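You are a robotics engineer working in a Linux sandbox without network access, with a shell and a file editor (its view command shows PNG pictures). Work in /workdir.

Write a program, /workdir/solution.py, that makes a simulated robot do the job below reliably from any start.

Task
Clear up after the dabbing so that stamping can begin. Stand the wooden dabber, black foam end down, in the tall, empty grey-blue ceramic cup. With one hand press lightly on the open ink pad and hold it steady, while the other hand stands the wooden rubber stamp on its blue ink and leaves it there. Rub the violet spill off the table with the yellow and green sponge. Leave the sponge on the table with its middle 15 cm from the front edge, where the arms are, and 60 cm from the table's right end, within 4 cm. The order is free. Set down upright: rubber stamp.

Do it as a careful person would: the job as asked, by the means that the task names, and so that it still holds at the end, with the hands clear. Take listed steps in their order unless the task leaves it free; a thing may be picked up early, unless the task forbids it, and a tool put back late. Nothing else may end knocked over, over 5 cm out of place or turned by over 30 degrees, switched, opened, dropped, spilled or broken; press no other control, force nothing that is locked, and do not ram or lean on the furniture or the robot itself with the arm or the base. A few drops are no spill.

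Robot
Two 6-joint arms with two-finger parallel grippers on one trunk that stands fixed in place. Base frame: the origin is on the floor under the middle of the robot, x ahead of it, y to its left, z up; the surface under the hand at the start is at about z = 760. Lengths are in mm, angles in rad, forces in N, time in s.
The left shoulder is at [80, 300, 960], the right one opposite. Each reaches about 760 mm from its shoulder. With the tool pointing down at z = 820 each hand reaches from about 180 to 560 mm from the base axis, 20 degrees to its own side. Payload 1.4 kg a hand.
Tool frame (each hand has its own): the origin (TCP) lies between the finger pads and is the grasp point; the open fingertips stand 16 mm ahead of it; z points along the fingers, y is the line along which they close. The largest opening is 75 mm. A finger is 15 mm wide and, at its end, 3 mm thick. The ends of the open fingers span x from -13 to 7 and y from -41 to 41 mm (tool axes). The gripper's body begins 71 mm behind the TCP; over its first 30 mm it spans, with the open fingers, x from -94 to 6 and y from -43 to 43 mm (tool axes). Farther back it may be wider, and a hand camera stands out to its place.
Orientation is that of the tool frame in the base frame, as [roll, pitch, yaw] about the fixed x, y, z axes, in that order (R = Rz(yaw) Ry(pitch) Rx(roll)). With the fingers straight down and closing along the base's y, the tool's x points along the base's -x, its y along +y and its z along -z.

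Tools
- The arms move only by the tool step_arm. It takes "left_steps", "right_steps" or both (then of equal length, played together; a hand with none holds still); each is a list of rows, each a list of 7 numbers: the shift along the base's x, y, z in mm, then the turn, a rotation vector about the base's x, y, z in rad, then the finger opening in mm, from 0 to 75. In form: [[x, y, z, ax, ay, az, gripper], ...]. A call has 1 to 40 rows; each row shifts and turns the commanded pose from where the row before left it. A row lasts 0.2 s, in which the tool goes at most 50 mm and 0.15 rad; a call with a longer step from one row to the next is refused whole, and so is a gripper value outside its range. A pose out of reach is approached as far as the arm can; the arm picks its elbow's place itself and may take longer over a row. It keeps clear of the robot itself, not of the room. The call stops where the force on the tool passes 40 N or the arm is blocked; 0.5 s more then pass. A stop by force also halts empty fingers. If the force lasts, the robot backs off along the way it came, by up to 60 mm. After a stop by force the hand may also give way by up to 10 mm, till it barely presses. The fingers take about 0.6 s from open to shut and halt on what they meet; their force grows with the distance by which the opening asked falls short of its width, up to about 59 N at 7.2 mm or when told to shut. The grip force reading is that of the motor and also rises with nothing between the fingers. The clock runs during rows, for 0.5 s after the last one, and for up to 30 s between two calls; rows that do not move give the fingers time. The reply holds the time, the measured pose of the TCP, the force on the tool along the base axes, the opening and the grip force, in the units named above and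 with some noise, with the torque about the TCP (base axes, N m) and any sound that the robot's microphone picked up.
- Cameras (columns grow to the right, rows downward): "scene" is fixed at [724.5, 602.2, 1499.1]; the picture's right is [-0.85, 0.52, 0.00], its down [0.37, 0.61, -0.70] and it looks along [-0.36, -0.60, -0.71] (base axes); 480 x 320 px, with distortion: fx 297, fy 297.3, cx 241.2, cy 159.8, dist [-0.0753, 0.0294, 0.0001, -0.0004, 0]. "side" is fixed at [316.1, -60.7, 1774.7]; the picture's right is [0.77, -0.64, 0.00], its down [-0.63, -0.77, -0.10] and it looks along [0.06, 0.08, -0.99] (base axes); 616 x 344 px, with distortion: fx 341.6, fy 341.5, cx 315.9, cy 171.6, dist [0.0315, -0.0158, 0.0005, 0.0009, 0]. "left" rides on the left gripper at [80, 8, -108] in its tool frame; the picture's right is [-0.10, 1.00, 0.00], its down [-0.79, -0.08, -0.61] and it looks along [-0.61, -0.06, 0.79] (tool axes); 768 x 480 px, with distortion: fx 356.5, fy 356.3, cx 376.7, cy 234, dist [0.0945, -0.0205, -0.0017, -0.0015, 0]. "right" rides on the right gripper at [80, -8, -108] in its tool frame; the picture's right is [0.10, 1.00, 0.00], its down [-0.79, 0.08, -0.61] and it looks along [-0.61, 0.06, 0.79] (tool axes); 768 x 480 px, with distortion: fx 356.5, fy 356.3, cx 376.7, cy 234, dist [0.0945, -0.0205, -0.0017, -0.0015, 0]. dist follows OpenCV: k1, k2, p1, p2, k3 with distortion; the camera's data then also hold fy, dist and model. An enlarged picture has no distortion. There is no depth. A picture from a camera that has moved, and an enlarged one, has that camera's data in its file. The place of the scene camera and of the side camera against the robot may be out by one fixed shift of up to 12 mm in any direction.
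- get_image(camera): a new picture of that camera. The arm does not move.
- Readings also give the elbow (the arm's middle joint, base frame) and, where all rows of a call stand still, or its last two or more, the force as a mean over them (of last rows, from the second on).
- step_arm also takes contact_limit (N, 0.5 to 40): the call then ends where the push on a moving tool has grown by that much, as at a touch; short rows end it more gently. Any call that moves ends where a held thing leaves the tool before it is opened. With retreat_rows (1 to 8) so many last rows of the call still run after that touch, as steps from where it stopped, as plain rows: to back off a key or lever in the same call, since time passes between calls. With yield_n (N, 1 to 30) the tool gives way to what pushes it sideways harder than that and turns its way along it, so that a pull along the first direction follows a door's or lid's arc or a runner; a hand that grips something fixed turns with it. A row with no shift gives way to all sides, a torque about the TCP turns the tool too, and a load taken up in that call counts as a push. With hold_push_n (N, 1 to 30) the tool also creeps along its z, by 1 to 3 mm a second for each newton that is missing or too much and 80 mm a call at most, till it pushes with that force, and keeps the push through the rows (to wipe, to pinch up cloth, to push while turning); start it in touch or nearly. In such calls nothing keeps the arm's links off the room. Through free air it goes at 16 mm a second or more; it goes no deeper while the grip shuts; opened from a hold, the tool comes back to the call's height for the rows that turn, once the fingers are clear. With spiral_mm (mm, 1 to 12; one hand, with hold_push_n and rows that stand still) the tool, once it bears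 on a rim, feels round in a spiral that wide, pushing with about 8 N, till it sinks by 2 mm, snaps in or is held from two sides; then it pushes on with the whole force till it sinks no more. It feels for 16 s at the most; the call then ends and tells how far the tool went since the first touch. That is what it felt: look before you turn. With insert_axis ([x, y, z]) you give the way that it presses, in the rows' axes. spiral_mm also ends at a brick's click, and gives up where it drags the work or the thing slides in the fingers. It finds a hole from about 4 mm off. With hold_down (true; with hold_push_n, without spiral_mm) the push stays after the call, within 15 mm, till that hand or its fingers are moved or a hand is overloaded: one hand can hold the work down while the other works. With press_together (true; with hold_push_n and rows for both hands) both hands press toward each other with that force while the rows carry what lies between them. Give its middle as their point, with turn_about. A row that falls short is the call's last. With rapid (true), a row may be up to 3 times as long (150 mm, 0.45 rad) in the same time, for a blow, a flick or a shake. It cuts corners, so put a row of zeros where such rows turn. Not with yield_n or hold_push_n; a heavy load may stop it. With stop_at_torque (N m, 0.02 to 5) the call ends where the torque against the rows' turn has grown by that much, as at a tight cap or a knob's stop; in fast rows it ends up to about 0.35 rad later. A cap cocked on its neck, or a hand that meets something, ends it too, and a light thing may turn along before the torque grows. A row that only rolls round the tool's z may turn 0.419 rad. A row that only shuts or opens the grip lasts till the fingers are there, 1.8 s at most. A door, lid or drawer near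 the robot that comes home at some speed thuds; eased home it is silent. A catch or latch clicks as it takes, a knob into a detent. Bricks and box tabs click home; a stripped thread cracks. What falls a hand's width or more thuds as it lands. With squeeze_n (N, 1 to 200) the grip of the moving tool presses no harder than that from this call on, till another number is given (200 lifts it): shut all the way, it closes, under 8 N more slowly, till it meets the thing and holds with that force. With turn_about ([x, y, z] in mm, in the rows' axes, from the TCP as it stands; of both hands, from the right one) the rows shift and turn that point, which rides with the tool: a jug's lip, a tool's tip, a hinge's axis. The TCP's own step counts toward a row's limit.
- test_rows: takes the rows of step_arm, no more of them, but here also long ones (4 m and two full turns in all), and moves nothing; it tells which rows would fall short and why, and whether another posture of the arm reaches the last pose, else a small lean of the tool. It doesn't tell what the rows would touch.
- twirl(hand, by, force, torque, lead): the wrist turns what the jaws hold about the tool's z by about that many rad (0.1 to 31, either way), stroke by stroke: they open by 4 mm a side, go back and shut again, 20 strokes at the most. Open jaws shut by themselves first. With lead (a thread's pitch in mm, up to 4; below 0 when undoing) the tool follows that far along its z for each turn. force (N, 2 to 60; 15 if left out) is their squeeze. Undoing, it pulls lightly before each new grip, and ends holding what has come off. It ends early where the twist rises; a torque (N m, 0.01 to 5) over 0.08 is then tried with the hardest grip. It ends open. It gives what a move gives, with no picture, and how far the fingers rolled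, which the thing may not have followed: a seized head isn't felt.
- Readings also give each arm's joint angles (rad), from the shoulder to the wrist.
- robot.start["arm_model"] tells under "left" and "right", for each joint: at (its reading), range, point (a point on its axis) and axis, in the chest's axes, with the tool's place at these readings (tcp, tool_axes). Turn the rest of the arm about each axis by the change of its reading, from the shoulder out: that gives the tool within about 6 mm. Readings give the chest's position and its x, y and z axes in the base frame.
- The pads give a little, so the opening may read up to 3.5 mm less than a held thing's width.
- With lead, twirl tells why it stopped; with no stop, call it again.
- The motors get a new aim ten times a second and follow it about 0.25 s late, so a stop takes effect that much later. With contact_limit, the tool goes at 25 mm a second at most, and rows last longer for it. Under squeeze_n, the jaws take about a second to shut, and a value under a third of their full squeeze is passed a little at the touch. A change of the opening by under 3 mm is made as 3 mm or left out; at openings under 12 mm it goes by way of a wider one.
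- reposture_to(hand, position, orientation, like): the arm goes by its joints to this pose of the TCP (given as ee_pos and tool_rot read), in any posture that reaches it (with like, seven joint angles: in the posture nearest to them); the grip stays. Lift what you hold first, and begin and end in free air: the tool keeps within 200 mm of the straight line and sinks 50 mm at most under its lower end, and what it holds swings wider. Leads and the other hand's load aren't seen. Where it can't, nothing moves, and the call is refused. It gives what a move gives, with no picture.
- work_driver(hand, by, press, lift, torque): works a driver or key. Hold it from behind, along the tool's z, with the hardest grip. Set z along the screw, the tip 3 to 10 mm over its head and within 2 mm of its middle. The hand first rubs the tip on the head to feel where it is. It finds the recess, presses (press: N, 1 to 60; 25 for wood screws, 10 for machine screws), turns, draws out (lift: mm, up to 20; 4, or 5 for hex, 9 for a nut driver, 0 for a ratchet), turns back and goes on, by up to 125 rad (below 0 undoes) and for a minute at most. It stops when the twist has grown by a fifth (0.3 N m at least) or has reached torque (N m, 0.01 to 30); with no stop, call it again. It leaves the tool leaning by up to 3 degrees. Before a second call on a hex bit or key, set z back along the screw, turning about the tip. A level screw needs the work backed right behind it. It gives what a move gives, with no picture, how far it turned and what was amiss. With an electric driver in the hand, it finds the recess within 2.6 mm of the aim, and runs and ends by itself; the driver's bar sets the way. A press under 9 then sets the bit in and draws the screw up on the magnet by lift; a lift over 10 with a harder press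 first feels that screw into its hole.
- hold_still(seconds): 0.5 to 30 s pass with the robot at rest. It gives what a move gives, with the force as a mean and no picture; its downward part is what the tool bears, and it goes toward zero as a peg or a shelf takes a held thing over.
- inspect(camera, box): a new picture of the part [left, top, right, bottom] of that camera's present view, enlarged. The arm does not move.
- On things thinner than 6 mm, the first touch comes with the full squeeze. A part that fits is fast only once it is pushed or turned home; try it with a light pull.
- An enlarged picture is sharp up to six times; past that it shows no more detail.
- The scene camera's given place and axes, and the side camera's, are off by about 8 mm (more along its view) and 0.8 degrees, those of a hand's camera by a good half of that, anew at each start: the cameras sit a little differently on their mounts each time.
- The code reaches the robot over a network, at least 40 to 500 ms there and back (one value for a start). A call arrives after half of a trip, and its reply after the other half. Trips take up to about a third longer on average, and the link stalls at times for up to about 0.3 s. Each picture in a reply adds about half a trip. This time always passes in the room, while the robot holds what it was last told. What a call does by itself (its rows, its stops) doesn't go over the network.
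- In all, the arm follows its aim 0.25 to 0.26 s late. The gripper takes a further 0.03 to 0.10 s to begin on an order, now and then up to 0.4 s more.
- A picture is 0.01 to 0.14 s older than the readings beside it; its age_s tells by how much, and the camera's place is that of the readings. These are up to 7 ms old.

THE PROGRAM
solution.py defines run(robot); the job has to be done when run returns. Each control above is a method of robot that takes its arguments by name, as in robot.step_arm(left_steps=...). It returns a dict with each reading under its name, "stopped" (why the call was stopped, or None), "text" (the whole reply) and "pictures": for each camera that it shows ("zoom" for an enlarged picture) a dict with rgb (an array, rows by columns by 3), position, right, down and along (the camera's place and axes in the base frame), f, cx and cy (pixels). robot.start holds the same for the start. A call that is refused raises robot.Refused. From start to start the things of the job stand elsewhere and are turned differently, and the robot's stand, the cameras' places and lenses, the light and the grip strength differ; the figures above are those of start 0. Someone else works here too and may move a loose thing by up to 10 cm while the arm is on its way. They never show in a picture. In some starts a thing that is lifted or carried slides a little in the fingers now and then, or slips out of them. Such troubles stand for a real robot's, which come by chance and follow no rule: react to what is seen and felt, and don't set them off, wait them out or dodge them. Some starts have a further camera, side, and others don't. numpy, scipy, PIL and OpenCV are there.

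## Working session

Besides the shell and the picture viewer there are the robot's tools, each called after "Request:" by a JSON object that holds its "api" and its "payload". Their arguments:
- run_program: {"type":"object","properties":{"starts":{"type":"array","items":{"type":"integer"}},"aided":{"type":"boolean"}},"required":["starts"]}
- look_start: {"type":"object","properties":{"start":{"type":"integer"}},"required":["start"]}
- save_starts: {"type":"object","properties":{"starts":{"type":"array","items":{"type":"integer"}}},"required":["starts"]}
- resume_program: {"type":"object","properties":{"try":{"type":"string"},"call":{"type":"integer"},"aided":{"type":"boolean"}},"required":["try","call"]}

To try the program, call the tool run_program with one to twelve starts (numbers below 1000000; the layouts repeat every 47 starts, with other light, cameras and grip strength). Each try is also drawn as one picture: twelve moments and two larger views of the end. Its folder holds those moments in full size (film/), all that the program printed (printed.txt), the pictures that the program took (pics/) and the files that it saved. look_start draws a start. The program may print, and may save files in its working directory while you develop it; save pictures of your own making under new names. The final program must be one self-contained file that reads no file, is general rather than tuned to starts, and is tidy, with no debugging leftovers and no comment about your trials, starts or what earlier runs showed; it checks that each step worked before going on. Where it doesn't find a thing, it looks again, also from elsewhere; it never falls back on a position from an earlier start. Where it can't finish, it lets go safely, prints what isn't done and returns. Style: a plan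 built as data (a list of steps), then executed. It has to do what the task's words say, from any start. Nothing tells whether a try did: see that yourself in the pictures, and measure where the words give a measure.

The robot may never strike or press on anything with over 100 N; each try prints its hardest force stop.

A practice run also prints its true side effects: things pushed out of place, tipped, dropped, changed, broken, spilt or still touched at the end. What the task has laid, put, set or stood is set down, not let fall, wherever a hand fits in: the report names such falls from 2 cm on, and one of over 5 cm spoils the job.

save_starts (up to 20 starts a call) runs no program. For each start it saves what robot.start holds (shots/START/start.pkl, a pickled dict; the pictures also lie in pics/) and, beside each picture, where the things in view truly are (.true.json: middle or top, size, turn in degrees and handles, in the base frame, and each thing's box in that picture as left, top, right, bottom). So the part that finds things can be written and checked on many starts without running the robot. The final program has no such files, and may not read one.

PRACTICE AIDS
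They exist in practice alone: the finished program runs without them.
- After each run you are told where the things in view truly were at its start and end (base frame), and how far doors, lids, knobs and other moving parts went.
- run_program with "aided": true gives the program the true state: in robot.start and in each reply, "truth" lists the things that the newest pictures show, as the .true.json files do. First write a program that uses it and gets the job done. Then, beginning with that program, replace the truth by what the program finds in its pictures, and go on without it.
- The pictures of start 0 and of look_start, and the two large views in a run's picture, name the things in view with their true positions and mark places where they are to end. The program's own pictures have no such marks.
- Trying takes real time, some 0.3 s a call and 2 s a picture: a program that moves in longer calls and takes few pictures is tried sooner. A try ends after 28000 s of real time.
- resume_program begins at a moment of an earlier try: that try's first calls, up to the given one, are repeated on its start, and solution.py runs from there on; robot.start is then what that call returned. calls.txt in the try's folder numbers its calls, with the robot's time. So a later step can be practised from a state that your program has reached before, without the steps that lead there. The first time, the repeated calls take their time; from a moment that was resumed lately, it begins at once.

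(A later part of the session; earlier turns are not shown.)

```bash
cd /workdir/dev; cat p4_rig.py p5_eyes.py
```

```text
from p3b_table import *


# ---------------------------------------------------------------- moving the arms

class Setback(Exception):
    """A move or a check did not go as planned."""


class Arms:
    """The two arms: where they truly are, what they can reach without touching anything, and their moves."""

    def __init__(self, robot, belief):
        self.robot, self.belief, self.readings = robot, belief, robot.start
        self.opening = dict.fromkeys(SIDE, 75.0)
        self.held = {}
        self.front = None

    def width(self, hand):
        return float(self.readings[hand + "_grip_width"])

    def reading(self, hand):
        return Pose(self.readings[hand + "_ee_pos"],
                    Rotation.from_euler("xyz", self.readings[hand + "_tool_rot"]).as_matrix())

    def tool(self, hand):
        return self.belief.as_true(hand, self.reading(hand))

    def joints(self, hand, tools):
        return joints_for(hand, tools) - self.belief.error[hand][6:]

    def balls(self, hand, tools=None, opening=None):
        """Balls that fill an arm as it stands, or in all of some poses."""
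        tools = Pose.row([self.tool(hand)]) if tools is None else tools
        middles, radii = arm_balls(hand, self.joints(hand, tools), tools,
                                   self.width(hand) if opening is None else opening)
        return middles.reshape(-1, 3), np.tile(radii, len(tools))

    def standing(self, but=()):
        carried = [name for name, _ in self.held.values()]
        return {name: pose for name, pose in self.belief.things.items() if name not in (*but, *carried)}

    def clearance(self, hand, joints, tools, opening, touching=(), other=None):
        """How near an arm and its load come to anything but the things that fingers and load are to touch."""
        middles, radii = arm_balls(hand, joints, tools, opening)
        gaps = [(middles[:, TIP_BALLS:, 2] - radii[TIP_BALLS:]).min(1) - TABLE_Z + 12,
                ball_gap(middles, radii, other or self.balls(OTHER[hand])) - 5]
        fixtures = [("stand", Pose(np.zeros(3)))] + [("clutter", self.front)] * (self.front is not None)
        gaps += [(distance_to(name, pose, middles[:, :-5]) - radii[:-5]).min(1) for name, pose in fixtures]
        body = slice(FINGER_BALLS, len(radii))
        if hand in self.held:
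            name, grip = self.held[hand]
            load = tools(grip(shape_points(name)))
            gaps.append(0.5 * self.front.inverse()(load.mean(1))[:, 0])
            middles, radii = np.concatenate([middles, load], 1), np.append(radii, np.zeros(load.shape[1]))
        for name, pose in self.standing().items():
            part = body if name in touching else slice(None)
            gap = (distance_to(name, pose, middles[:, part]) - radii[part]).min(1) + 8 * (name in touching)
            gaps.append(gap * 30 / (30 + max(self.belief.doubt(name) - 5, 0)))
        return np.min(gaps, 0)

    def ease(self, hand, tools, opening, touching=(), other=None):
        """For each tool pose: 1 if it is well in reach and clear of everything, down to 0 if it won't do."""
        joints = self.joints(hand, tools)
        ease = ramp(joint_slack(joints), 0.0, 0.25) ** 0.7
        for part in np.array_split(np.flatnonzero(ease), 1 + np.count_nonzero(ease) // 400):
            if len(part):
                gap = self.clearance(hand, joints[part], tools[part], opening, touching, other)
                ease[part] = np.minimum(ease[part], ramp(gap, 3, 35))
        return ease

    def holds(self, hand):
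        return self.width(hand) > 2.5 and self.readings[hand + "_grip_force"] > 2.0

    def send(self, hand, rows, **options):
        """Plays rows of shifts and turns; tells whether they ran through."""
        rows = [[*map(float, row), float(self.opening[hand])] for row in rows]
        for first in range(0, len(rows), 40):
            self.readings = self.robot.step_arm(**{hand + "_steps": rows[first:first + 40]}, **options)
            stopped = self.readings["stopped"]
            if stopped and hand in self.held:
                self.readings = self.robot.hold_still(seconds=1.0)
            if hand in self.held and not self.holds(hand):
                name, grip = self.held.pop(hand)
                self.belief.lose(name, self.tool(hand) * grip)
                raise Setback(f"the {name} slipped out of the fingers")
            if stopped and "held thing left" not in stopped:
                raise Setback(f"the {hand} arm was stopped: {stopped}")
            if stopped:
                return False
        return True

    def rows(self, hand, path, pace):
        """Rows that follow a row of poses at so many millimetres each."""
        path = self.belief.as_read(hand, path)
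        effort = np.maximum(norm(np.diff(path.at, axis=0), axis=1),
                            300 * norm(spin_between(path.turn[:-1], path.turn[1:]), axis=1))
        marks = np.append(0, np.cumsum(effort / pace + 1e-6))
        times = np.linspace(0, marks[-1], int(np.ceil(marks[-1])) + 1)
        places = np.column_stack([np.interp(times, marks, axis) for axis in path.at.T])
        turns = Slerp(marks, Rotation.from_matrix(path.turn))(times).as_matrix()
        return np.hstack([np.diff(places, axis=0), spin_between(turns[:-1], turns[1:])])

    def follow(self, hand, path, pace, **options):
        """Goes along a row of poses, and takes it up again after a false alarm of a lost load."""
        for _ in range(6):
            tool = self.tool(hand)
            if self.send(hand, self.rows(hand, Pose.row([tool, path]), pace), **options):
                return
            path = path[min(np.argmin(norm(path.at - self.tool(hand).at, axis=1)) + 1, len(path) - 1):]

    def arrive(self, hand, goal, within=2.0, pace=15):
        """Goes straight to a pose, and makes up for what the soft joints leave undone."""
        for _ in range(5):
            tool = self.tool(hand)
            if norm(goal.at - tool.at) < within and norm(spin_between(tool.turn, goal.turn)) < 0.015 * within:
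                return
            self.follow(hand, Pose.row([goal]), pace)
        if norm(goal.at - self.tool(hand).at) > within + 8:
            raise Setback(f"the {hand} hand does not get to its place")

    def touch_down(self, hand, force, rows=8, **options):
        """Lets the tool sink till it bears on something."""
        self.send(hand, np.zeros((rows, 6)), hold_push_n=force, insert_axis=[0, 0, -1], **options)

    def drag(self, hand, places, force):
        """Drags the tool, pressed down, from place to place; in the end takes the strain off the soft joints."""
        strain = np.zeros(3)

        def push(shift, pace):
            count = int(norm(shift) / pace) + 1
            rows = np.tile(np.append(shift / count, np.zeros(3)), (count, 1))
            return self.send(hand, rows, hold_push_n=force, insert_axis=[0, 0, -1])

        for place in places:
            for share in (1.0, 0.85, 0.85, 0.85):
                before = self.reading(hand).at
                shift = share * (place - self.tool(hand).at) * FLAT
                if norm(shift) < 9 or norm(strain + shift * 0.2) > 90:
                    break
                through = push(shift, 7)
                strain = (strain + shift - (self.reading(hand).at - before)) * FLAT * through
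        push(-strain, 15)

    def rise(self, hand, by):
        self.arrive(hand, self.tool(hand).shifted(by * UP), 0.35 * by, by / 4)

    def route(self, hand, goal):
        """A way through the air: straight in the joints, with the arm raised at either end as far as needed."""
        ends = self.joints(hand, Pose.row([self.tool(hand), goal]))
        raises = [np.array([0, -up - back, 1.3 * back, up - 0.3 * back, 0, 0])
                  for up, back in [(0, 0), (0.1, 0), (0.22, 0), (0.4, 0), (0.15, 0.4), (0.4, 0.5)]]
        shares = np.linspace(0, 1, 37)
        best = (np.inf, None, None)
        for first in raises:
            for last in raises:
                vias = np.clip(ends + [first, last], JOINT_LOW, JOINT_HIGH)
                joints = np.column_stack([np.interp(shares, [0, 0.2, 0.8, 1], angles)
                                          for angles in np.array([ends[0], *vias, ends[1]]).T])
                tools = links_for(hand, joints + self.belief.error[hand][6:])[0]
                run = np.append(0, np.cumsum(norm(np.diff(tools.at, axis=0), axis=1)))
                flat = np.append(0, np.cumsum(norm(np.diff(tools.at[:, :2], axis=0), axis=1)))
                gap = self.clearance(hand, joints, tools, max(self.width(hand), self.opening[hand]))
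                high = tools(gripper_balls(0)[:, :3])[..., 2].min(1) - TABLE_Z
                want_gap = np.minimum(gap[0] + 0.3 * run, gap[-1] + 0.3 * (run[-1] - run)).clip(None, 40)
                want_high = np.minimum(high[0] + 0.8 * flat, high[-1] + 0.8 * (flat[-1] - flat)).clip(None, 125)
                cost = run[-1] + 40 * (want_gap - gap).max() + 8 * (want_high - high).max()
                if cost < best[0]:
                    best = (cost, tools, gap.min() - min(gap[0], gap[-1], 8))
        if best[2] < -4:
            raise Setback(f"no clear way for the {hand} arm")
        return best[1][1:]

    def travel(self, hand, goal, within=12.0):
        self.follow(hand, self.route(hand, goal), 24 if hand in self.held else 34)
        self.arrive(hand, goal, within)

    def park(self, hand):
        rest = Pose([260, 330 * SIDE[hand], 970], aimed(0, 0))
        if norm(self.tool(hand).at - rest.at) > 30:
            self.travel(hand, rest, 25)

    def grip(self, hand, opening, rows=3, **options):
        """Moves the fingers evenly to an opening."""
        steps = [[0.0] * 6 + [float(width)] for width in np.linspace(self.width(hand), opening, rows + 1)[1:].clip(0, 75)]
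        self.readings = self.robot.step_arm(**{hand + "_steps": steps}, **options)
        self.opening[hand] = opening
from p4_rig import *


# ---------------------------------------------------------------- looking

WORK_AREA = np.array([500.0, 0.0, TABLE_Z])
# Where the left hand goes to look over the table, the right one opposite: x, y, heading and tilt.
SCAN = [(300, 100, -40, 0), (450, 80, -20, 15), (450, 330, 0, 15), (280, 400, 30, 0)]


class Eyes:
    """The cameras: they keep the belief up to date."""

    def __init__(self, robot, belief, arms):
        self.robot, self.belief, self.arms = robot, belief, arms
        pictures = robot.start["pictures"]
        self.fixed = [camera for camera in ("scene", "side") if camera in pictures]
        self.mount = {hand: measure_mount(View(hand, pictures[hand]), arms.reading(hand), arms.width(hand))
                      for hand in SIDE}
        self.looked_from = {hand: arms.reading(hand) for hand in SIDE}

    def prepared(self, view):
        """Corrects a view's camera, and marks what the arms cover."""
        self.belief.correct(view)
        for hand in SIDE:
            if hand != view.camera:
                for middle, radius in zip(*self.arms.balls(hand)):
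                    if (middle - view.eye.at) @ view.eye.turn[:, 2] > 50:
                        cv2.circle(view.open, np.round(view.project(middle)).astype(int).tolist(),
                                   int((radius + 4) * view.scale(middle)), 0.0, -1)
        return view

    def view(self, camera):
        view = View(camera, self.robot.get_image(camera=camera)["pictures"][camera])
        if camera in SIDE:
            tool, before = self.arms.reading(camera), self.looked_from[camera]
            self.belief.moved(camera, min(1.5, 0.05 + norm(tool.at - before.at) / 300
                                          + norm(spin_between(tool.turn, before.turn)) / 0.8))
            self.looked_from[camera] = tool
            view.eye, view.carrier, view.mount = tool * self.mount[camera], tool, self.mount[camera]
            hide(view, finger_parts(self.arms.width(camera)), tool)
            view.open[int(0.7 * view.size[1]):] = 0
        return self.prepared(view)

    def zoom(self, whole, point):
        half = max(110 * whole.scale(point), 20)
        middle = np.clip(whole.project(point), half, whole.size - half)
        reply = self.robot.inspect(camera=whole.camera, box=[int(b) for b in (*(middle - half), *(middle + half))])
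        return self.prepared(View(whole.camera, reply["pictures"]["zoom"], whole.white))

    def sight(self, view, name):
        """Looks for a thing at its expected place, leaving out where others cover it or blend with it."""
        whole, away = view.open.copy(), norm(self.belief.middle(name) - view.eye.at)
        for other, pose in self.arms.standing([name, "pad", *self.belief.lost]).items():
            offset = self.belief.middle(other) - view.eye.at
            if offset @ view.eye.turn[:, 2] > 60 and (norm(offset) < away or {name, other} == {"dabber", "stamp"}):
                hide(view, SHAPES[other], pose, 2)
        seen = self.belief.sight(view, name)
        view.open = whole
        return seen

    def support(self, point):
        """How high the pad, if it lies there, holds up a thing."""
        x, y, _ = self.belief.things["pad"].inverse()(point)
        return INK[2] if abs(x) < 55 and -72 < y < 0 else 0.0

    def search(self, view, name, around, radius, rests, enlarge=False):
        """Searches a view for a thing whose place is not known; tells how well it was seen."""
        for overlap, pose in candidates(view, name, around, radius, rests, 3):
            if overlap < 0.3:
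                break
            middle = pose(MIDDLE[name])
            if name != "pad" and "pad" in self.belief.things:
                lifted = (view.eye.at - middle) * INK[2] / (view.eye.at - middle)[2]
                pose = pose.shifted(lifted * (self.support(middle + lifted) > 0))
            closer = self.zoom(view, middle) if enlarge else view
            saved = self.belief.covariance.copy(), dict(self.belief.things)
            self.belief.put(name, pose, 25)
            seen = self.sight(closer, name)
            if seen:
                return seen
            self.belief.covariance, self.belief.things = saved
        return 0.0

    def scan(self):
        """Views of the whole table from the free hands, taken one by one as they are asked for."""
        for hand in [hand for hand in SIDE if hand not in self.arms.held]:
            for x, y, heading, tilt in SCAN:
                self.arms.travel(hand, Pose([x, y * SIDE[hand], 970], aimed(rad(heading) * SIDE[hand], rad(tilt))), 25)
                yield self.look(hand)[0]
            self.arms.park(hand)

    def survey(self, names, scan=True):
        """Finds things with the fixed cameras, else with those of the hands; gives those that were not found."""
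        missing = list(names)
        for whole in chain(map(self.view, self.fixed), self.scan() if scan else ()):
            fixed = whole.camera in self.fixed
            for name in names if fixed else list(missing):
                known = name in self.belief.things
                found = known and name not in self.belief.lost and self.sight(whole, name)
                if not found and name in missing:
                    found = self.search(whole, name, WORK_AREA, 560, RESTS[name][:None if known else 1], fixed)
                if found and name in missing:
                    missing.remove(name)
                self.belief.correct(whole)
            if not missing and whole.camera not in self.fixed[:-1]:
                break
        return missing

    def check_load(self, view):
        """Measures how a thing sits in the fingers, and marks what it covers."""
        hand = view.camera
        name, grip = self.arms.held[hand]
        parts, tool = SHAPES[name], self.arms.tool(hand)
        pose = tool * grip
        effect = np.kron(np.eye(2), tool.turn)
        effect[:3, 3:] = np.cross(tool.turn.T, pose(MIDDLE[name]) - tool.at).T
        covariance = effect @ np.diag([5, 1, 5, 0.04, 0.2, 0.04]) ** 2 @ effect.T + np.diag([0.5] * 3 + [0.01] * 3) ** 2
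        tries = [pose.swung(tool.turn[:, 1] * swing, tool.at) for swing in (0, -0.25, 0.25)]
        fits = [fit_outline(view, parts, start, covariance, reaches=(24, 16, 10, 6, 4, 3, 3))[2] for start in tries]
        score, pose = max(((agreement(view, parts, fit)[0] - 0.02 * k, fit) for k, fit in enumerate(fits)),
                          key=lambda item: item[0])
        self.last_load = score, pose
        if score > np.clip(agreement(view, parts, tool * grip)[0] + 0.15, 0.6, 0.8):
            self.arms.held[hand] = name, tool.inverse() * pose
        hide(view, parts, tool * self.arms.held[hand][1])

    def look(self, hand, name=None):
        """Takes in all that a hand's camera shows; gives the view and how well it shows the named thing."""
        view, seen = self.view(hand), 0.0
        if hand in self.arms.held:
            self.check_load(view)
        for other, pose in self.arms.standing([name, *self.belief.lost]).items():
            offset = self.belief.middle(other) - view.eye.at
            if norm(offset) < 520 and offset @ view.eye.turn[:, 2] > 80 and agreement(view, SHAPES[other], pose)[1] > 0.6:
                self.sight(view, other)
        if name:
            around = on_table(self.belief.middle(name)).at
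            seen = (self.sight(view, name) or self.search(view, name, around, 145, RESTS[name][:1])
                    or self.search(view, name, around, 145, RESTS[name][1:]))
        return view, seen

    def unmoved(self, hand, name):
        """Looks once more with a hand's camera, else with the fixed ones: is a thing still where it was?"""
        before = self.belief.middle(name)
        for view in chain([self.look(hand)[0]], map(self.view, self.fixed)):
            if self.sight(view, name) or self.search(view, name, before * FLAT + TABLE_Z * UP, 145, RESTS[name],
                                                     view.camera != hand):
                break
        return norm(self.belief.middle(name) - before) < 15

    def lookout(self, hand, points, near=None, avoid=(), but=(), steep=0.6):
        """A pose from which a hand's camera sees some points well, if possible close to another pose."""
        middle, mount = points.mean(0), self.mount[hand]
        toward = bearing(middle - arm_base(hand))
        turns = [aimed(toward + rad(heading), rad(tilt)) for heading in range(-60, 61, 20) for tilt in range(-10, 61, 12)]
        if near is not None:
            turns += [near.turn @ spin([0, rad(less), 0]) for less in (0, 10, 20, 30)]
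        sights = np.array([away * spin([-rad(side), 0, 0]) @ spin([0, -rad(up), 0]) @ UP for away in (170, 215, 265, 320)
                           for side in (-20, 0, 20) for up in (13, 20, 26)])
        turns = np.array(turns)[:, None]
        tools = Pose.row([Pose(middle - (turns @ (sights + mount.at)[..., None])[..., 0], turns)])
        local = tools.inverse()(points) - mount.at
        up, side = np.arctan2(-local[..., 0], local[..., 2]), np.arctan2(local[..., 1], local[..., 2])
        shown = ramp(up, rad(3), rad(8)) * ramp(up, rad(40), rad(30)) * ramp(np.abs(side), rad(42), rad(34))
        low = tools.at[:, 2] < TABLE_Z + 70
        ease = np.where((shown.mean(1) > 0.4) & ~low, 1.0, 0.0)
        ease[ease > 0] = self.arms.ease(hand, tools[ease > 0], self.arms.opening[hand])
        if not ease.any():
            raise Setback(f"the {hand} hand cannot get a view")
        tools, shown, ease = tools[ease > 0], shown[ease > 0], ease[ease > 0]
        eyes = tools(mount.at)
        rays = points[None, :, None] + (eyes[:, None, None] - points[None, :, None]) * np.linspace(0.05, 0.7, 9)[:, None]
        gaps = [distance_to(name, pose, rays) for name, pose in self.arms.standing(but).items()]
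        if hand in self.arms.held:
            name, grip = self.arms.held[hand]
            gaps.append(distance_to(name, grip, (rays - tools.at[:, None, None]) @ tools.turn[:, None]))
        gaps.append(ball_gap(rays.reshape(-1, 1, 3), np.zeros(1), self.arms.balls(OTHER[hand])).reshape(rays.shape[:3]))
        shown = shown * ramp(np.min(gaps, (0, 3)), 2, 12)
        for name, pose in self.arms.standing([*but, "pad"]).items():
            shown *= 0.7 + 0.3 * ramp(distance_to(name, pose, 2 * points[:, None] - rays).min(2), 2, 12)
        away = norm(eyes - middle, axis=1)
        score = 3 * shown.mean(1) + 1.5 * ease - away / 400 + 1.5 * ramp((eyes[:, 2] - middle[2]) / away, steep - 0.4, steep)
        if near is not None:
            score -= 0.7 * norm(spin_between(tools.turn, near.turn), axis=1) + norm(tools.at - near.at, axis=1) / 300
        for pose in avoid:
            score -= ramp(norm(eyes - pose(mount.at), axis=1), 160, 40)
        return tools[int(np.argmax(score))]

    def locate(self, hand, name, near=None):
        """Brings a hand's camera to a thing and measures its place, from several sides if need be."""
        tried = []
        for attempt in range(4):
            before = self.belief.middle(name)
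            points = self.belief.things[name](shape_points(name, 12))
            tried.append(self.lookout(hand, points, None if attempt > 1 else near, tried, [name]))
            self.arms.travel(hand, tried[-1])
            seen = self.look(hand, name)[1]
            shift = self.belief.middle(name) - before
            if seen and norm(shift) > 45:
                tried, near = [], None if near is None else near.shifted(shift)
            elif seen > 0.4:
                return
            elif attempt > 0:
                self.arms.park(hand)
                self.survey([name], scan=attempt > 1)
        raise Setback(f"the {name} is not seen")
```

```bash
cd /workdir/dev; cat p6_handle.py p7_job.py
```

```text
from p5_eyes import *


# ---------------------------------------------------------------- taking and setting down

def grasps_at(heights, headings, tilts, liked):
    """Tool poses on a thing's upright axis, and how much each is disliked."""
    height, heading, tilt = (x.ravel() for x in np.meshgrid(heights, rad(headings), rad(tilts)))
    turns = aimed(heading, tilt)
    return Pose(height[:, None] * UP + turns @ [3.0, 0, 0], turns), 0.25 * np.abs(tilt - rad(liked))


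GRASPS = {"dabber": grasps_at([90], range(0, 360, 10), range(-70, 81, 10), 35),
          "stamp": grasps_at([61], range(0, 360, 10), range(-60, 67, 7), 30),
          "sponge": grasps_at([23], (0, 180), range(-45, 46, 5), 15)}
# Finger openings to take a thing, to hold it and to leave it, and the least and most at which it is held.
GRIPS = {"dabber": (46, 0, 30, 3, 13), "stamp": (66, 0, 60, 22, 35), "sponge": (75, 38, 75, 30, 52)}
SQUEEZE = 35


def backed_off(tools):
    """The poses from which the fingers go round a thing, and to which they leave it."""
    return tools.shifted(-40 * tools.turn[..., 2] + 22 * UP)


def pairs(poses, grasps):
    return Pose.row([Pose(poses.at[:, None], poses.turn[:, None]) * grasps])


class Target:
    """Where a thing is to go.

    poses() gives the poses that will do; the support is looked at first; guard() may object before the touch.
    """

    def __init__(self, poses, support=None, rise=40, guard=lambda: None):
        self.poses, self.support, self.rise, self.guard = poses, support, rise, guard


class Handler:
    """Takes things and sets them down."""

    def __init__(self, belief, arms, eyes):
        self.belief, self.arms, self.eyes = belief, arms, eyes
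        self.blot = np.zeros((0, 3))

    def over_rim(self, tools):
        """How much higher the tool must stay for the opened fingers to clear the cup's rim."""
        balls = gripper_balls(GRIPS["dabber"][2])[:FINGER_BALLS]
        middles = self.belief.things["cup"].inverse()(tools(balls[:, :3]))
        near = np.abs(norm(middles[..., :2], axis=-1) - 32.5) < balls[:, 3] + 6
        return np.where(near, CUP_RIM + 2 + balls[:, 3] - middles[..., 2], 0).max(-1).clip(0)

    def ease(self, hand, name, poses, grasps, rise=40, support=None):
        """A table of how easily a thing at each pose is taken or left with each grasp."""
        tools = pairs(poses, grasps)
        ease = np.where(np.abs(tools.turn[:, 2, 1]) < 0.3, 1.0, 0.0)
        if support == "cup":
            ease *= ramp(self.over_rim(tools), 15, 0)
        opening = GRIPS[name][2 if support else 0]
        for stage in (tools, tools.shifted(rise * UP), backed_off(tools)):
            if ease.any():
                ease[ease > 0] = np.minimum(ease[ease > 0], self.arms.ease(hand, stage[ease > 0], opening, (name, support)))
        return ease.reshape(len(poses), len(grasps))

    def options(self, hand, name, leave):
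        """Scores and eases of all grasps for a thing as it stands; leave(hand, grasps) rates them at the other end."""
        grasps, dislike = GRASPS[name]
        take = self.ease(hand, name, Pose.row([self.belief.things[name]]), grasps)[0]
        other = np.zeros(len(take))
        if take.any():
            other[take > 0] = leave(hand, grasps[take > 0]).max(0)
        ease = np.minimum(take, other)
        return np.where(ease > 0, ease + 0.15 * (take + other) - dislike, -9), ease

    def choose(self, hands, name, leave):
        """The best way to move a thing: (ease, hand, grasp)."""
        rated = {hand: self.options(hand, name, leave) for hand in hands}
        hand = max(hands, key=lambda hand: rated[hand][0].max())
        best = np.argmax(rated[hand][0])
        return rated[hand][1][best], hand, GRASPS[name][0][best]

    def leaving(self, name, target):
        return lambda hand, grasps: self.ease(hand, name, target.poses(), grasps, target.rise, target.support)

    def free_spots(self, name):
        """Upright poses for a thing on the bare table near the front edge."""
        places = patch(self.arms.front, np.arange(75, 260, 45), np.arange(-300, 301, 60)).reshape(-1, 3)
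        room = np.min([distance_to(other, pose, places + 8 * UP) for other, pose in self.arms.standing([name]).items()], 0)
        if len(self.blot):
            room = np.minimum(room, norm(places[:, None] - self.blot, axis=2).min(1))
        places = places[room > min(70, room.max() - 1)]
        places = places[np.argsort(norm(places - (self.belief.middle(name) + WORK_AREA) / 2, axis=1))[:10]]
        return Pose.row([on_table(place, yaw) for place in places for yaw in rad(np.arange(0, 360, 45))])

    def stopover(self, name, leave, first_hands, hands):
        """The best place to stand a thing so that it can be taken anew: (ease, target)."""
        spots, grasps = self.free_spots(name), GRASPS[name][0]
        legs = [np.zeros(len(spots)), np.zeros(len(spots))]
        for hand in SIDE:
            ends = [self.ease(hand, name, Pose.row([self.belief.things[name]]), grasps)[0] * (hand in first_hands),
                    leave(hand, grasps).max(0) * (hand in hands)]
            for k, end in enumerate(ends):
                usable = np.argsort(-end)[:np.count_nonzero(end > 0.5 * end.max())]
                usable = usable[::1 + len(usable) // 40]
                if len(usable):
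                    table = np.minimum(self.ease(hand, name, spots, grasps[usable]), end[usable])
                    legs[k] = np.maximum(legs[k], table.max(1))
        best = np.argmax(np.minimum(*legs) + 0.1 * sum(legs))
        return np.minimum(*legs)[best], Target(lambda: spots[[best]])

    def take(self, hand, name, grasp):
        """Takes a thing that the hand has just looked at and lifts it; tells whether it was still there."""
        arms, things = self.arms, self.belief.things
        _, shut, _, thinnest, thickest = GRIPS[name]
        before = self.belief.middle(name)
        arms.travel(hand, backed_off(things[name] * grasp), 3.0)
        if not self.eyes.look(hand, name)[1] or norm(self.belief.middle(name) - before) > 15:
            return False
        arms.arrive(hand, backed_off(things[name] * grasp), 3.0)
        arms.arrive(hand, things[name] * grasp, 2.0, 10)
        arms.grip(hand, shut, 5, squeeze_n=SQUEEZE)
        if not (arms.holds(hand) and thinnest < arms.width(hand) < thickest):
            arms.grip(hand, GRIPS[name][0])
            arms.arrive(hand, backed_off(arms.tool(hand)), 12, 10)
            self.belief.put(name, things[name], 30)
            return False
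        tool = arms.tool(hand)
        grip = tool.inverse() * things[name]
        arms.held[hand] = name, grip.shifted([0, -grip(grasp.at)[1], 0])
        arms.rise(hand, 40)
        return True

    def pick(self, name, leave, hands, helpers):
        """Gets a thing into one of the hands with a grasp that leave() rates well; gives the hand."""
        for hand, (held, grip) in list(self.arms.held.items()):
            if held == name and hand in hands and leave(hand, Pose.row([grip.inverse()])).max() > 0:
                return hand
            self.put_aside(hand)
            self.arms.park(hand)
        if name in self.belief.lost and self.eyes.survey([name]):
            raise Setback(f"the {name} is not found")
        looked, stopovers = None, 0
        for _ in range(9):
            ease, hand, grasp = self.choose(hands, name, leave)
            if looked in hands and hand != looked:
                ease, hand, grasp = max((ease - 0.2, hand, grasp), self.choose([looked], name, leave), key=lambda x: x[0])
            if ease < 0.15 and stopovers < 2:
                better, spot = self.stopover(name, leave, helpers, hands)
                if better > ease + 0.1:
                    self.arms.park(self.bring(name, spot, helpers, helpers=()))
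                    looked, stopovers = None, stopovers + 1
                    continue
            if ease <= 0:
                raise Setback(f"the {name} is out of reach")
            if hand != looked:
                if looked:
                    self.arms.park(looked)
                self.arms.opening[hand] = GRIPS[name][0]
                self.eyes.locate(hand, name, self.belief.things[name] * grasp)
                looked = hand
            elif self.take(hand, name, grasp):
                return hand
            else:
                self.eyes.locate(hand, name, self.belief.things[name] * grasp)
        raise Setback(f"the {name} could not be taken")

    def landing(self, hand, target):
        """The best tool pose to leave the thing, as it is held, at a target: (ease, pose)."""
        name, grip = self.arms.held[hand]
        poses = target.poses()
        ease = self.ease(hand, name, poses, Pose.row([grip.inverse()]), target.rise, target.support)[:, 0]
        turn = norm(spin_between((poses * grip.inverse()).turn, self.arms.tool(hand).turn), axis=1)
        best = np.argmax(np.where(ease > 0, ease - 0.1 * turn, -9))
        return ease[best], poses[best] * grip.inverse()

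    def hover(self, hand, target):
        """Carries the held thing to just above its target, and makes sure that the support is still there."""
        arms = self.arms
        for _ in range(3):
            if target.support:
                self.eyes.locate(hand, target.support, self.landing(hand, target)[1].shifted(target.rise * UP))
            else:
                self.eyes.look(hand)
            ease, tool = self.landing(hand, target)
            if ease <= 0:
                raise Setback(f"the {arms.held[hand][0]} cannot be brought to its place as it is held")
            arms.travel(hand, tool.shifted(target.rise * UP), 6.0)
            if not target.support:
                self.eyes.look(hand)
            if not target.support or self.eyes.unmoved(hand, target.support):
                break

    def set_down(self, hand, target):
        """Stands the held thing at its target, opens the fingers and backs off."""
        arms = self.arms
        self.hover(hand, target)
        name, grip = arms.held[hand]
        tools, now = target.poses() * grip.inverse(), arms.tool(hand)
        tool = tools[np.argmin(norm(tools.at - now.at, axis=1) + 100 * norm(spin_between(tools.turn, now.turn), axis=1))]
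        arms.arrive(hand, tool.shifted(target.rise * UP), 3.0)
        arms.arrive(hand, tool.shifted(14 * UP), 3.0, 10)
        target.guard()
        arms.touch_down(hand, 1.5)
        if arms.tool(hand).at[2] > tool.at[2] + 20:
            raise Setback(f"the {name} does not get down to its place")
        del arms.held[hand]
        self.belief.put(name, tool * grip, 6)
        if target.support == "cup":
            self.belief.put("cup", self.belief.things["cup"], 5)
        arms.grip(hand, GRIPS[name][2], 4)
        arms.arrive(hand, backed_off(arms.tool(hand)), 12, 10)

    def bring(self, name, target, hands, helpers=tuple(SIDE)):
        """Brings a thing to its target; gives the hand that did it."""
        hand = self.pick(name, self.leaving(name, target), hands, helpers)
        self.set_down(hand, target)
        return hand

    def put_aside(self, hand):
        """Stands the held thing on a free spot of the table."""
        spots = self.free_spots(self.arms.held[hand][0])
        self.set_down(hand, Target(lambda: spots))
from p6_handle import *


# ---------------------------------------------------------------- the job

FROM_FRONT, FROM_RIGHT = 150.0, 600.0
PRESS, RUB = 3.0, 1.5
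# Where a fingertip may press the pad, and how much each place is disliked: in the lid, else on the case's rim.
PRESS_POINTS = ([([x, y, 2.0], 0.002 * abs(x) + 0.003 * abs(y - 38)) for x in (-32, 0, 32) for y in (25, 38, 50)]
                + [([x, y, 16.0], 0.45) for x in (-49, 49) for y in (-66, -5)])
RUB_PATTERN = np.array([(0, 0), (0, 0.5), (0, -0.5), (0, 1), (0, -1), (1, -1), (1, 0), (1, 1), (0, 1), (-1, 1), (-1, 0),
                        (-1, -1), (0, -1), (1, -1), (1, 1), (-1, 1), (-1, -1), (0, 0)]) @ np.eye(2, 3)
FINGERTIP = np.array([[-5.0, 0, 15.5], [7.0, 0, 15.5]])


class Job:
    """The steps of the job, and the check of each."""

    def __init__(self, robot):
        self.belief = Belief()
        self.arms = Arms(robot, self.belief)
        self.eyes = Eyes(robot, self.belief, self.arms)
        self.handler = Handler(self.belief, self.arms, self.eyes)
        self.corner = self.presser = None
        self.last_hand, self.wet_known = "right", False

    def park(self):
        for hand in SIDE:
            if hand not in self.arms.held:
                self.arms.park(hand)

    # Looking over the table

    def look_over(self):
        for hand in SIDE:
            self.arms.rise(hand, max(960 - self.arms.tool(hand).at[2], 10))
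        self.park()
        missing = self.eyes.survey(list(SHAPES))
        views = [self.eyes.look(hand)[0] for hand in SIDE] + [self.eyes.view(camera) for camera in self.eyes.fixed]
        length, front = find_edge(views, on_table(WORK_AREA), np.arange(-400, 100, 5.0), np.arange(-600, 600, 12.0),
                                  rad(np.arange(-60, 61, 1.0)))
        if missing or length < 150:
            raise Setback(f"not found: {missing or 'the front edge'}")
        self.arms.front = front
        for seen, view in enumerate(chain(views, self.eyes.scan()), 1):
            self.handler.blot = max(self.handler.blot, find_spill(view, self.strip()), key=len)
            if seen >= len(views) and len(self.handler.blot) > 100:
                break
        self.park()

    def strip(self):
        return patch(self.arms.front, np.arange(0, 300, 3.0), np.arange(-450, 450, 3.0))

    def all_found(self):
        return self.arms.front is not None and len(self.handler.blot) > 0

    # The dabber

    def stand_dabber(self):
        into_cup = Target(lambda: Pose(self.belief.things["cup"].at + CUP_FLOOR * UP,
                                       spin(np.outer(rad(np.arange(0, 360, 10)), UP))), "cup", 115)
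        self.last_hand = self.handler.bring("dabber", into_cup, list(SIDE))
        self.belief.lost.add("dabber")

    def dabber_in_cup(self):
        hand, cup = self.last_hand, self.belief.things["cup"]
        mouth = turned((27, CUP_RIM))
        self.arms.travel(hand, self.eyes.lookout(hand, cup(mouth[::4]), self.arms.tool(hand), but=["cup", "dabber"]))
        view = self.eyes.look(hand, "cup")[0]
        inside = np.zeros(view.open.shape, np.uint8)
        cv2.fillConvexPoly(inside, cv2.convexHull(view.project(self.belief.things["cup"](mouth)).astype(np.int32)), 1)
        area = (view.colour("wood") * inside * view.open).sum() / view.scale(cup.at + CUP_RIM * UP) ** 2
        self.note("wood in cup", area)
        if area > 25:
            self.belief.things.pop("dabber", None)
        else:
            self.belief.lose("dabber", cup)
        return area > 25

    def note(self, *what):
        pass

    # The stamp

    def onto_ink(self, guard=lambda: None):
        return Target(lambda: self.belief.things["pad"] * Pose(INK, spin(np.outer([0, np.pi], UP))), "pad", 40, guard)

    def pressings(self, hand):
        """Poses in which a hand's shut fingers touch the pad, and how much each is disliked."""
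        tools, dislikes = [], []
        for point, dislike in PRESS_POINTS:
            place = self.belief.things["pad"](point)
            heading, tilt, roll = (rad(x).ravel() for x in np.meshgrid(range(-60, 61, 20), range(0, 71, 10), (-70, 0, 70)))
            turns = aimed(bearing(place - arm_base(hand)) + heading, tilt, roll)
            lowest = FINGERTIP[np.argmin(turns[:, 2] @ FINGERTIP.T, axis=1)]
            tools.append(Pose(place - (turns @ lowest[..., None])[..., 0], turns))
            dislikes.append(dislike + 0.1 * np.abs(tilt - rad(30)) + 0.03 * np.abs(roll))
        return Pose.row(tools), np.concatenate(dislikes)

    def plan_press(self, hand):
        """The best way for a hand to press the pad while the other one stamps: (score, pose, direct)."""
        arms, stamper, target = self.arms, OTHER[hand], self.onto_ink()
        presses, dislike = self.pressings(hand)
        alone = np.minimum(*(arms.ease(hand, presses.shifted(up * UP), 0, ["pad"]) for up in (-3, 40)))
        best = np.argsort(dislike - alone)[:min(400, np.count_nonzero(alone))]
        presses, dislike, alone = presses[best], dislike[best], alone[best]
        grasps, goals, stamp = GRASPS["stamp"][0], target.poses(), self.belief.things["stamp"]
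        take = self.handler.ease(stamper, "stamp", Pose.row([stamp]), grasps)
        leave = self.handler.leaving("stamp", target)(stamper, grasps)
        worth = np.maximum(np.minimum(take, leave) + (take > 0.1), leave + 0.4) * (leave > 0) - GRASPS["stamp"][1] - 1
        order = np.argsort(-worth.ravel())[:np.count_nonzero(worth > max(worth.max() - 0.35, -0.9))]
        choice = (-9.0, None, True)
        for goal, grasp in zip(*np.unravel_index(order[::1 + len(order) // 12], worth.shape)):
            tool, direct = goals[goal] * grasps[grasp], take[0, grasp] > 0.1
            stages = [tool, tool.shifted(50 * UP), backed_off(tool)] + [stamp * grasps[grasp]] * int(direct)
            ease = np.minimum(alone, arms.ease(hand, presses, 0, ["pad"], arms.balls(stamper, Pose.row(stages), 60)))
            score = np.where(ease > 0, np.minimum(ease, 0.5) + 0.5 * ease - dislike + worth[goal, grasp], -9)
            if len(score) and score.max() > choice[0]:
                choice = (score.max(), presses[np.argmax(score)], direct)
        return choice

    def hold_pad(self):
        """Presses the pad with the hand that leaves the other one free to stamp."""
        arms, things = self.arms, self.belief.things
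        for _ in range(4):
            self.park()
            plans = {hand: self.plan_press(hand) for hand in SIDE}
            hand = max(plans, key=lambda hand: plans[hand][0])
            score, press, direct = plans[hand]
            self.note("press", hand, score, direct, press is not None and things["pad"].inverse()(press.at))
            if press is None:
                break
            if not direct:
                leave = self.handler.leaving("stamp", self.onto_ink())
                spot = self.handler.stopover("stamp", leave, SIDE, [OTHER[hand]])[1]
                self.handler.bring("stamp", spot, list(SIDE), helpers=())
                continue
            on_pad = things["pad"].inverse() * press
            arms.opening[hand] = 0.0
            self.eyes.locate(hand, "pad", press.shifted(40 * UP))
            if norm((things["pad"] * on_pad).at - press.at) > 25:
                continue
            arms.travel(hand, (things["pad"] * on_pad).shifted(30 * UP), 4.0)
            if self.eyes.unmoved(hand, "pad"):
                arms.arrive(hand, (things["pad"] * on_pad).shifted(12 * UP), 2.5, 8)
                above = arms.tool(hand).at
                arms.touch_down(hand, PRESS, 12, hold_down=True)
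                self.belief.put("pad", things["pad"].shifted(0.7 * (arms.tool(hand).at - above) * FLAT), 5)
                self.presser = hand
                self.note("pressed", arms.tool(hand).at - (things["pad"] * on_pad).at)
                return
        raise Setback("the pad cannot be held while the stamp is stood on it")

    def check_hold(self):
        tips = self.belief.things["pad"].inverse()(self.arms.tool(self.presser)(FINGERTIP))
        x, y, z = tips[np.argmin(tips[:, 2])]
        self.note("hold", x, y, z, self.arms.readings[self.presser + "_ft_force"])
        if abs(x) > 60 or abs(y) > 76 or z > (28 if y < 0 else 18):
            raise Setback("the pad is no longer held")

    def stand_stamp(self):
        hands = [OTHER[self.presser]]
        self.last_hand = self.handler.bring("stamp", self.onto_ink(self.check_hold), hands, hands)

    def release_pad(self):
        self.arms.rise(self.presser, 45)

    def stamp_on_ink(self):
        self.arms.park(OTHER[self.last_hand])
        self.eyes.locate(self.last_hand, "stamp", self.arms.tool(self.last_hand))
        stamp = self.belief.things["pad"].inverse() * self.belief.things["stamp"]
        foot = stamp(slab(58, 28, 0, 0, 2)) - INK
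        self.note("stamp", stamp.at - INK, np.degrees(stamp.yaw))
        return stamp.turn[2, 2] > 0.95 and (np.abs(foot[:, :2]) < [49, 30]).all()

    # The table's corner

    def find_end(self, view, corner, span):
        """How much of the table's right end a view shows, and how far it lies to the left of a guessed corner."""
        length, end = find_edge([view], corner * Pose([0, 0, 0], spin(UP * np.pi / 2)), np.arange(-span, span, 3.0),
                                np.arange(-450 if view.camera in self.eyes.fixed else -200, -10, 6.0),
                                rad(np.arange(-6, 7, 1.0)))
        self.note("end", view.camera, length, corner.inverse()(end([0, -70, 0]))[1], end([0, -70, 0]))
        return length, corner.inverse()(end([0, -70, 0]))[1]

    def measure_corner(self):
        """Measures the front edge anew, and the right end with the right hand and whichever fixed camera shows it."""
        arms, hand = self.arms, "right"
        self.park()
        views = [self.eyes.view(camera) for camera in self.eyes.fixed]
        length, front = find_edge(views, arms.front, np.arange(-60, 60, 2.0), np.arange(-800, 600, 10.0),
                                  rad(np.arange(-4, 4, 0.2)))
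        arms.front = front if length > 300 else arms.front
        corner = arms.front * Pose([0, arms.front.inverse()(arm_base(hand))[1] - 480, 0])
        self.note("front", length, arms.front.at, np.degrees(arms.front.yaw))
        arms.opening[hand], tried, measures = 75.0, [], []
        with suppress(Setback):
            while len(tried) < 6 and len(measures) < 2:
                points = patch(corner, [30, 90], [-20, 20]).reshape(-1, 3)
                tried.append(self.eyes.lookout(hand, points, avoid=tried[len(tried) - len(measures):], steep=0.9))
                arms.travel(hand, tried[-1])
                length, shift = self.find_end(self.eyes.look(hand)[0], corner, 350)
                if length > 35 and abs(shift) < 50:
                    measures.append((shift, 1))
                else:
                    corner, measures = corner * Pose([0, shift if length > 35 else -150, 0]), []
        span = 110 if measures else 450
        for view in views:
            length, shift = self.find_end(view, corner, span)
            measures += [(shift, 5)] * int(length > 140)
        if not measures:
            raise Setback("the table's right end is not seen")
        shifts, weights = zip(*measures)
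        self.corner = corner * Pose([0, np.average(shifts, weights=weights), 0])
        self.note("corner", self.corner.at, "goal", self.sponge_goal())

    def corner_known(self):
        return self.corner is not None

    # The spill

    def see_spill(self, hands):
        """Looks round the spill's place with the fixed cameras and some hands; gives its violet and its dark points."""
        self.park()
        middle = on_table(self.handler.blot.mean(0))
        area = patch(middle, np.arange(-120, 121, 2.0), np.arange(-120, 121, 2.0))
        inside = self.arms.front.inverse()(area)[..., 0] > 20
        found = []

        def examine(view):
            for name, pose in self.arms.standing().items():
                hide(view, SHAPES[name], pose, int(8 * view.scale(pose.at)) + 1)
            found.append(find_stains(view, area))
            self.note("stains", view.camera, [int(4 * marks.sum()) for marks in found[-1]])
            self.picture(view, area, found[-1])

        for camera in self.eyes.fixed:
            examine(self.eyes.zoom(self.eyes.view(camera), middle.at))
        for hand in hands:
            self.arms.opening[hand] = 75.0
            self.arms.travel(hand, self.eyes.lookout(hand, patch(middle, [-60, 0, 60], [-60, 0, 60]).reshape(-1, 3)))
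            examine(self.eyes.look(hand)[0])
            self.arms.park(hand)
        violet, dark, seen = np.sum(found, 0)
        return area[(violet > 0) & inside], area[(dark > 0.5 * seen) & inside]

    def picture(self, *what):
        pass

    def measure_spill(self):
        if not self.wet_known:
            violet = self.see_spill([min(SIDE, key=lambda hand: norm(arm_base(hand) - self.handler.blot[0]))])[0]
            self.handler.blot = np.vstack([self.handler.blot, violet])

    def rubbing(self, yaw):
        """The sponge's poses from the middle of the blot outward and round its rim, kept off the other things."""
        frame = on_table(self.handler.blot.mean(0), yaw)
        local = frame.inverse()(self.handler.blot)
        low, high = local.min(0), local.max(0)
        places = frame((low + high) / 2 + RUB_PATTERN * np.maximum((high - low) / 2 - [20, 5, 0], [15, 25, 0]))
        rim = patch(Pose(10 * UP, frame.turn), np.linspace(-47, 47, 7), np.linspace(-32, 32, 5)).reshape(-1, 3)
        for _ in range(4):
            for name, pose in self.arms.standing(["sponge"]).items():
                lack = (8 - distance_to(name, pose, places[:, None] + rim).min(1)).clip(0)
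                away = (places - pose.at) * FLAT
                places = places + away * (lack / norm(away, axis=1))[:, None]
        return Pose(places, frame.turn)

    def rubbings(self, hand, grasps):
        """Ways to rub the blot, and a table of how well each goes with each grasp."""
        ways = [self.rubbing(rad(yaw)) for yaw in range(0, 360, 15)]
        table = []
        for way in ways:
            stops = way[5:13]
            ease = self.arms.ease(hand, pairs(stops, grasps), 45, list(SHAPES)).reshape(len(stops), -1).min(0)
            inside = (np.abs(way.inverse()(self.handler.blot[::5])[..., :2]) < [40, 26]).all(-1).any(0)
            table.append(ease * ramp(inside.mean(), 0.6, 1.0))
        return ways, np.array(table)

    def rub_spill(self):
        arms = self.arms
        hand = self.handler.pick("sponge", lambda hand, grasps: self.rubbings(hand, grasps)[1], list(SIDE), list(SIDE))
        self.eyes.look(hand)
        grasp = arms.held[hand][1].inverse()
        ways, table = self.rubbings(hand, Pose.row([grasp]))
        self.note("rub", table.ravel())
        if table.max() <= 0:
            raise Setback("the spill is out of reach")
        way = ways[np.argmax(table[:, 0])] * grasp
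        arms.travel(hand, way[0].shifted(40 * UP), 6.0)
        arms.arrive(hand, way[0].shifted(10 * UP), 4.0, 8)
        arms.touch_down(hand, RUB, 20)
        arms.drag(hand, way.at, RUB)
        arms.rise(hand, 45)

    def spill_gone(self):
        violet, dark = self.see_spill(SIDE)
        self.wet_known = len(violet) > 2 or len(dark) > 12
        self.note("left", len(violet), len(dark))
        if self.wet_known:
            self.handler.blot = np.vstack([violet, dark])
        return not self.wet_known

    # The sponge

    def sponge_goal(self):
        return self.corner([FROM_FRONT, FROM_RIGHT, 0])

    def sponge_off(self):
        return norm((self.belief.middle("sponge") - self.sponge_goal())[:2]) > 15

    def leave_sponge(self):
        if self.corner is None:
            raise Setback("the sponge's place is not known")
        if "sponge" not in self.arms.standing() or self.sponge_off():
            place = Target(lambda: Pose(self.sponge_goal(), spin(np.outer(rad(np.arange(0, 360, 15)), UP))))
            self.last_hand = self.handler.bring("sponge", place, list(SIDE))

    def sponge_in_place(self):
        self.eyes.locate("right", "sponge")
        self.note("sponge", self.belief.middle("sponge") - self.sponge_goal(), self.sponge_goal())
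        return not self.sponge_off()

    # When a step goes wrong

    def recover(self):
        """Lifts the hands, stands what they hold on the table and looks at everything anew."""
        for hand in SIDE:
            if self.arms.tool(hand).at[2] < TABLE_Z + 150:
                with suppress(Setback):
                    self.arms.rise(hand, 60)
        for hand in list(self.arms.held):
            with suppress(Setback):
                self.handler.put_aside(hand)
        with suppress(Setback):
            self.park()
            self.eyes.survey(list(self.arms.standing()), scan=False)


PLAN = [("find the things", [Job.look_over], Job.all_found),
        ("stand the dabber in the cup", [Job.stand_dabber], Job.dabber_in_cup),
        ("stand the stamp on the held pad", [Job.hold_pad, Job.stand_stamp, Job.release_pad], Job.stamp_on_ink),
        ("measure the table's right front corner", [Job.measure_corner], Job.corner_known),
        ("rub the spill off", [Job.measure_spill, Job.rub_spill, Job.leave_sponge], Job.spill_gone),
        ("leave the sponge at its place", [Job.leave_sponge], Job.sponge_in_place)]


def run(robot):
    job = Job(robot)
    for title, actions, check in PLAN:
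        job.note("STEP", title)
        for _ in range(3):
            try:
                for action in actions:
                    action(job)
                if check(job):
                    break
                print(f"{title}: the check failed")
            except (Setback, robot.Refused) as setback:
                print(f"{title}: {setback}")
                job.note("SETBACK", setback)
                job.recover()
        else:
            print("not done:", title)
    job.park()
```

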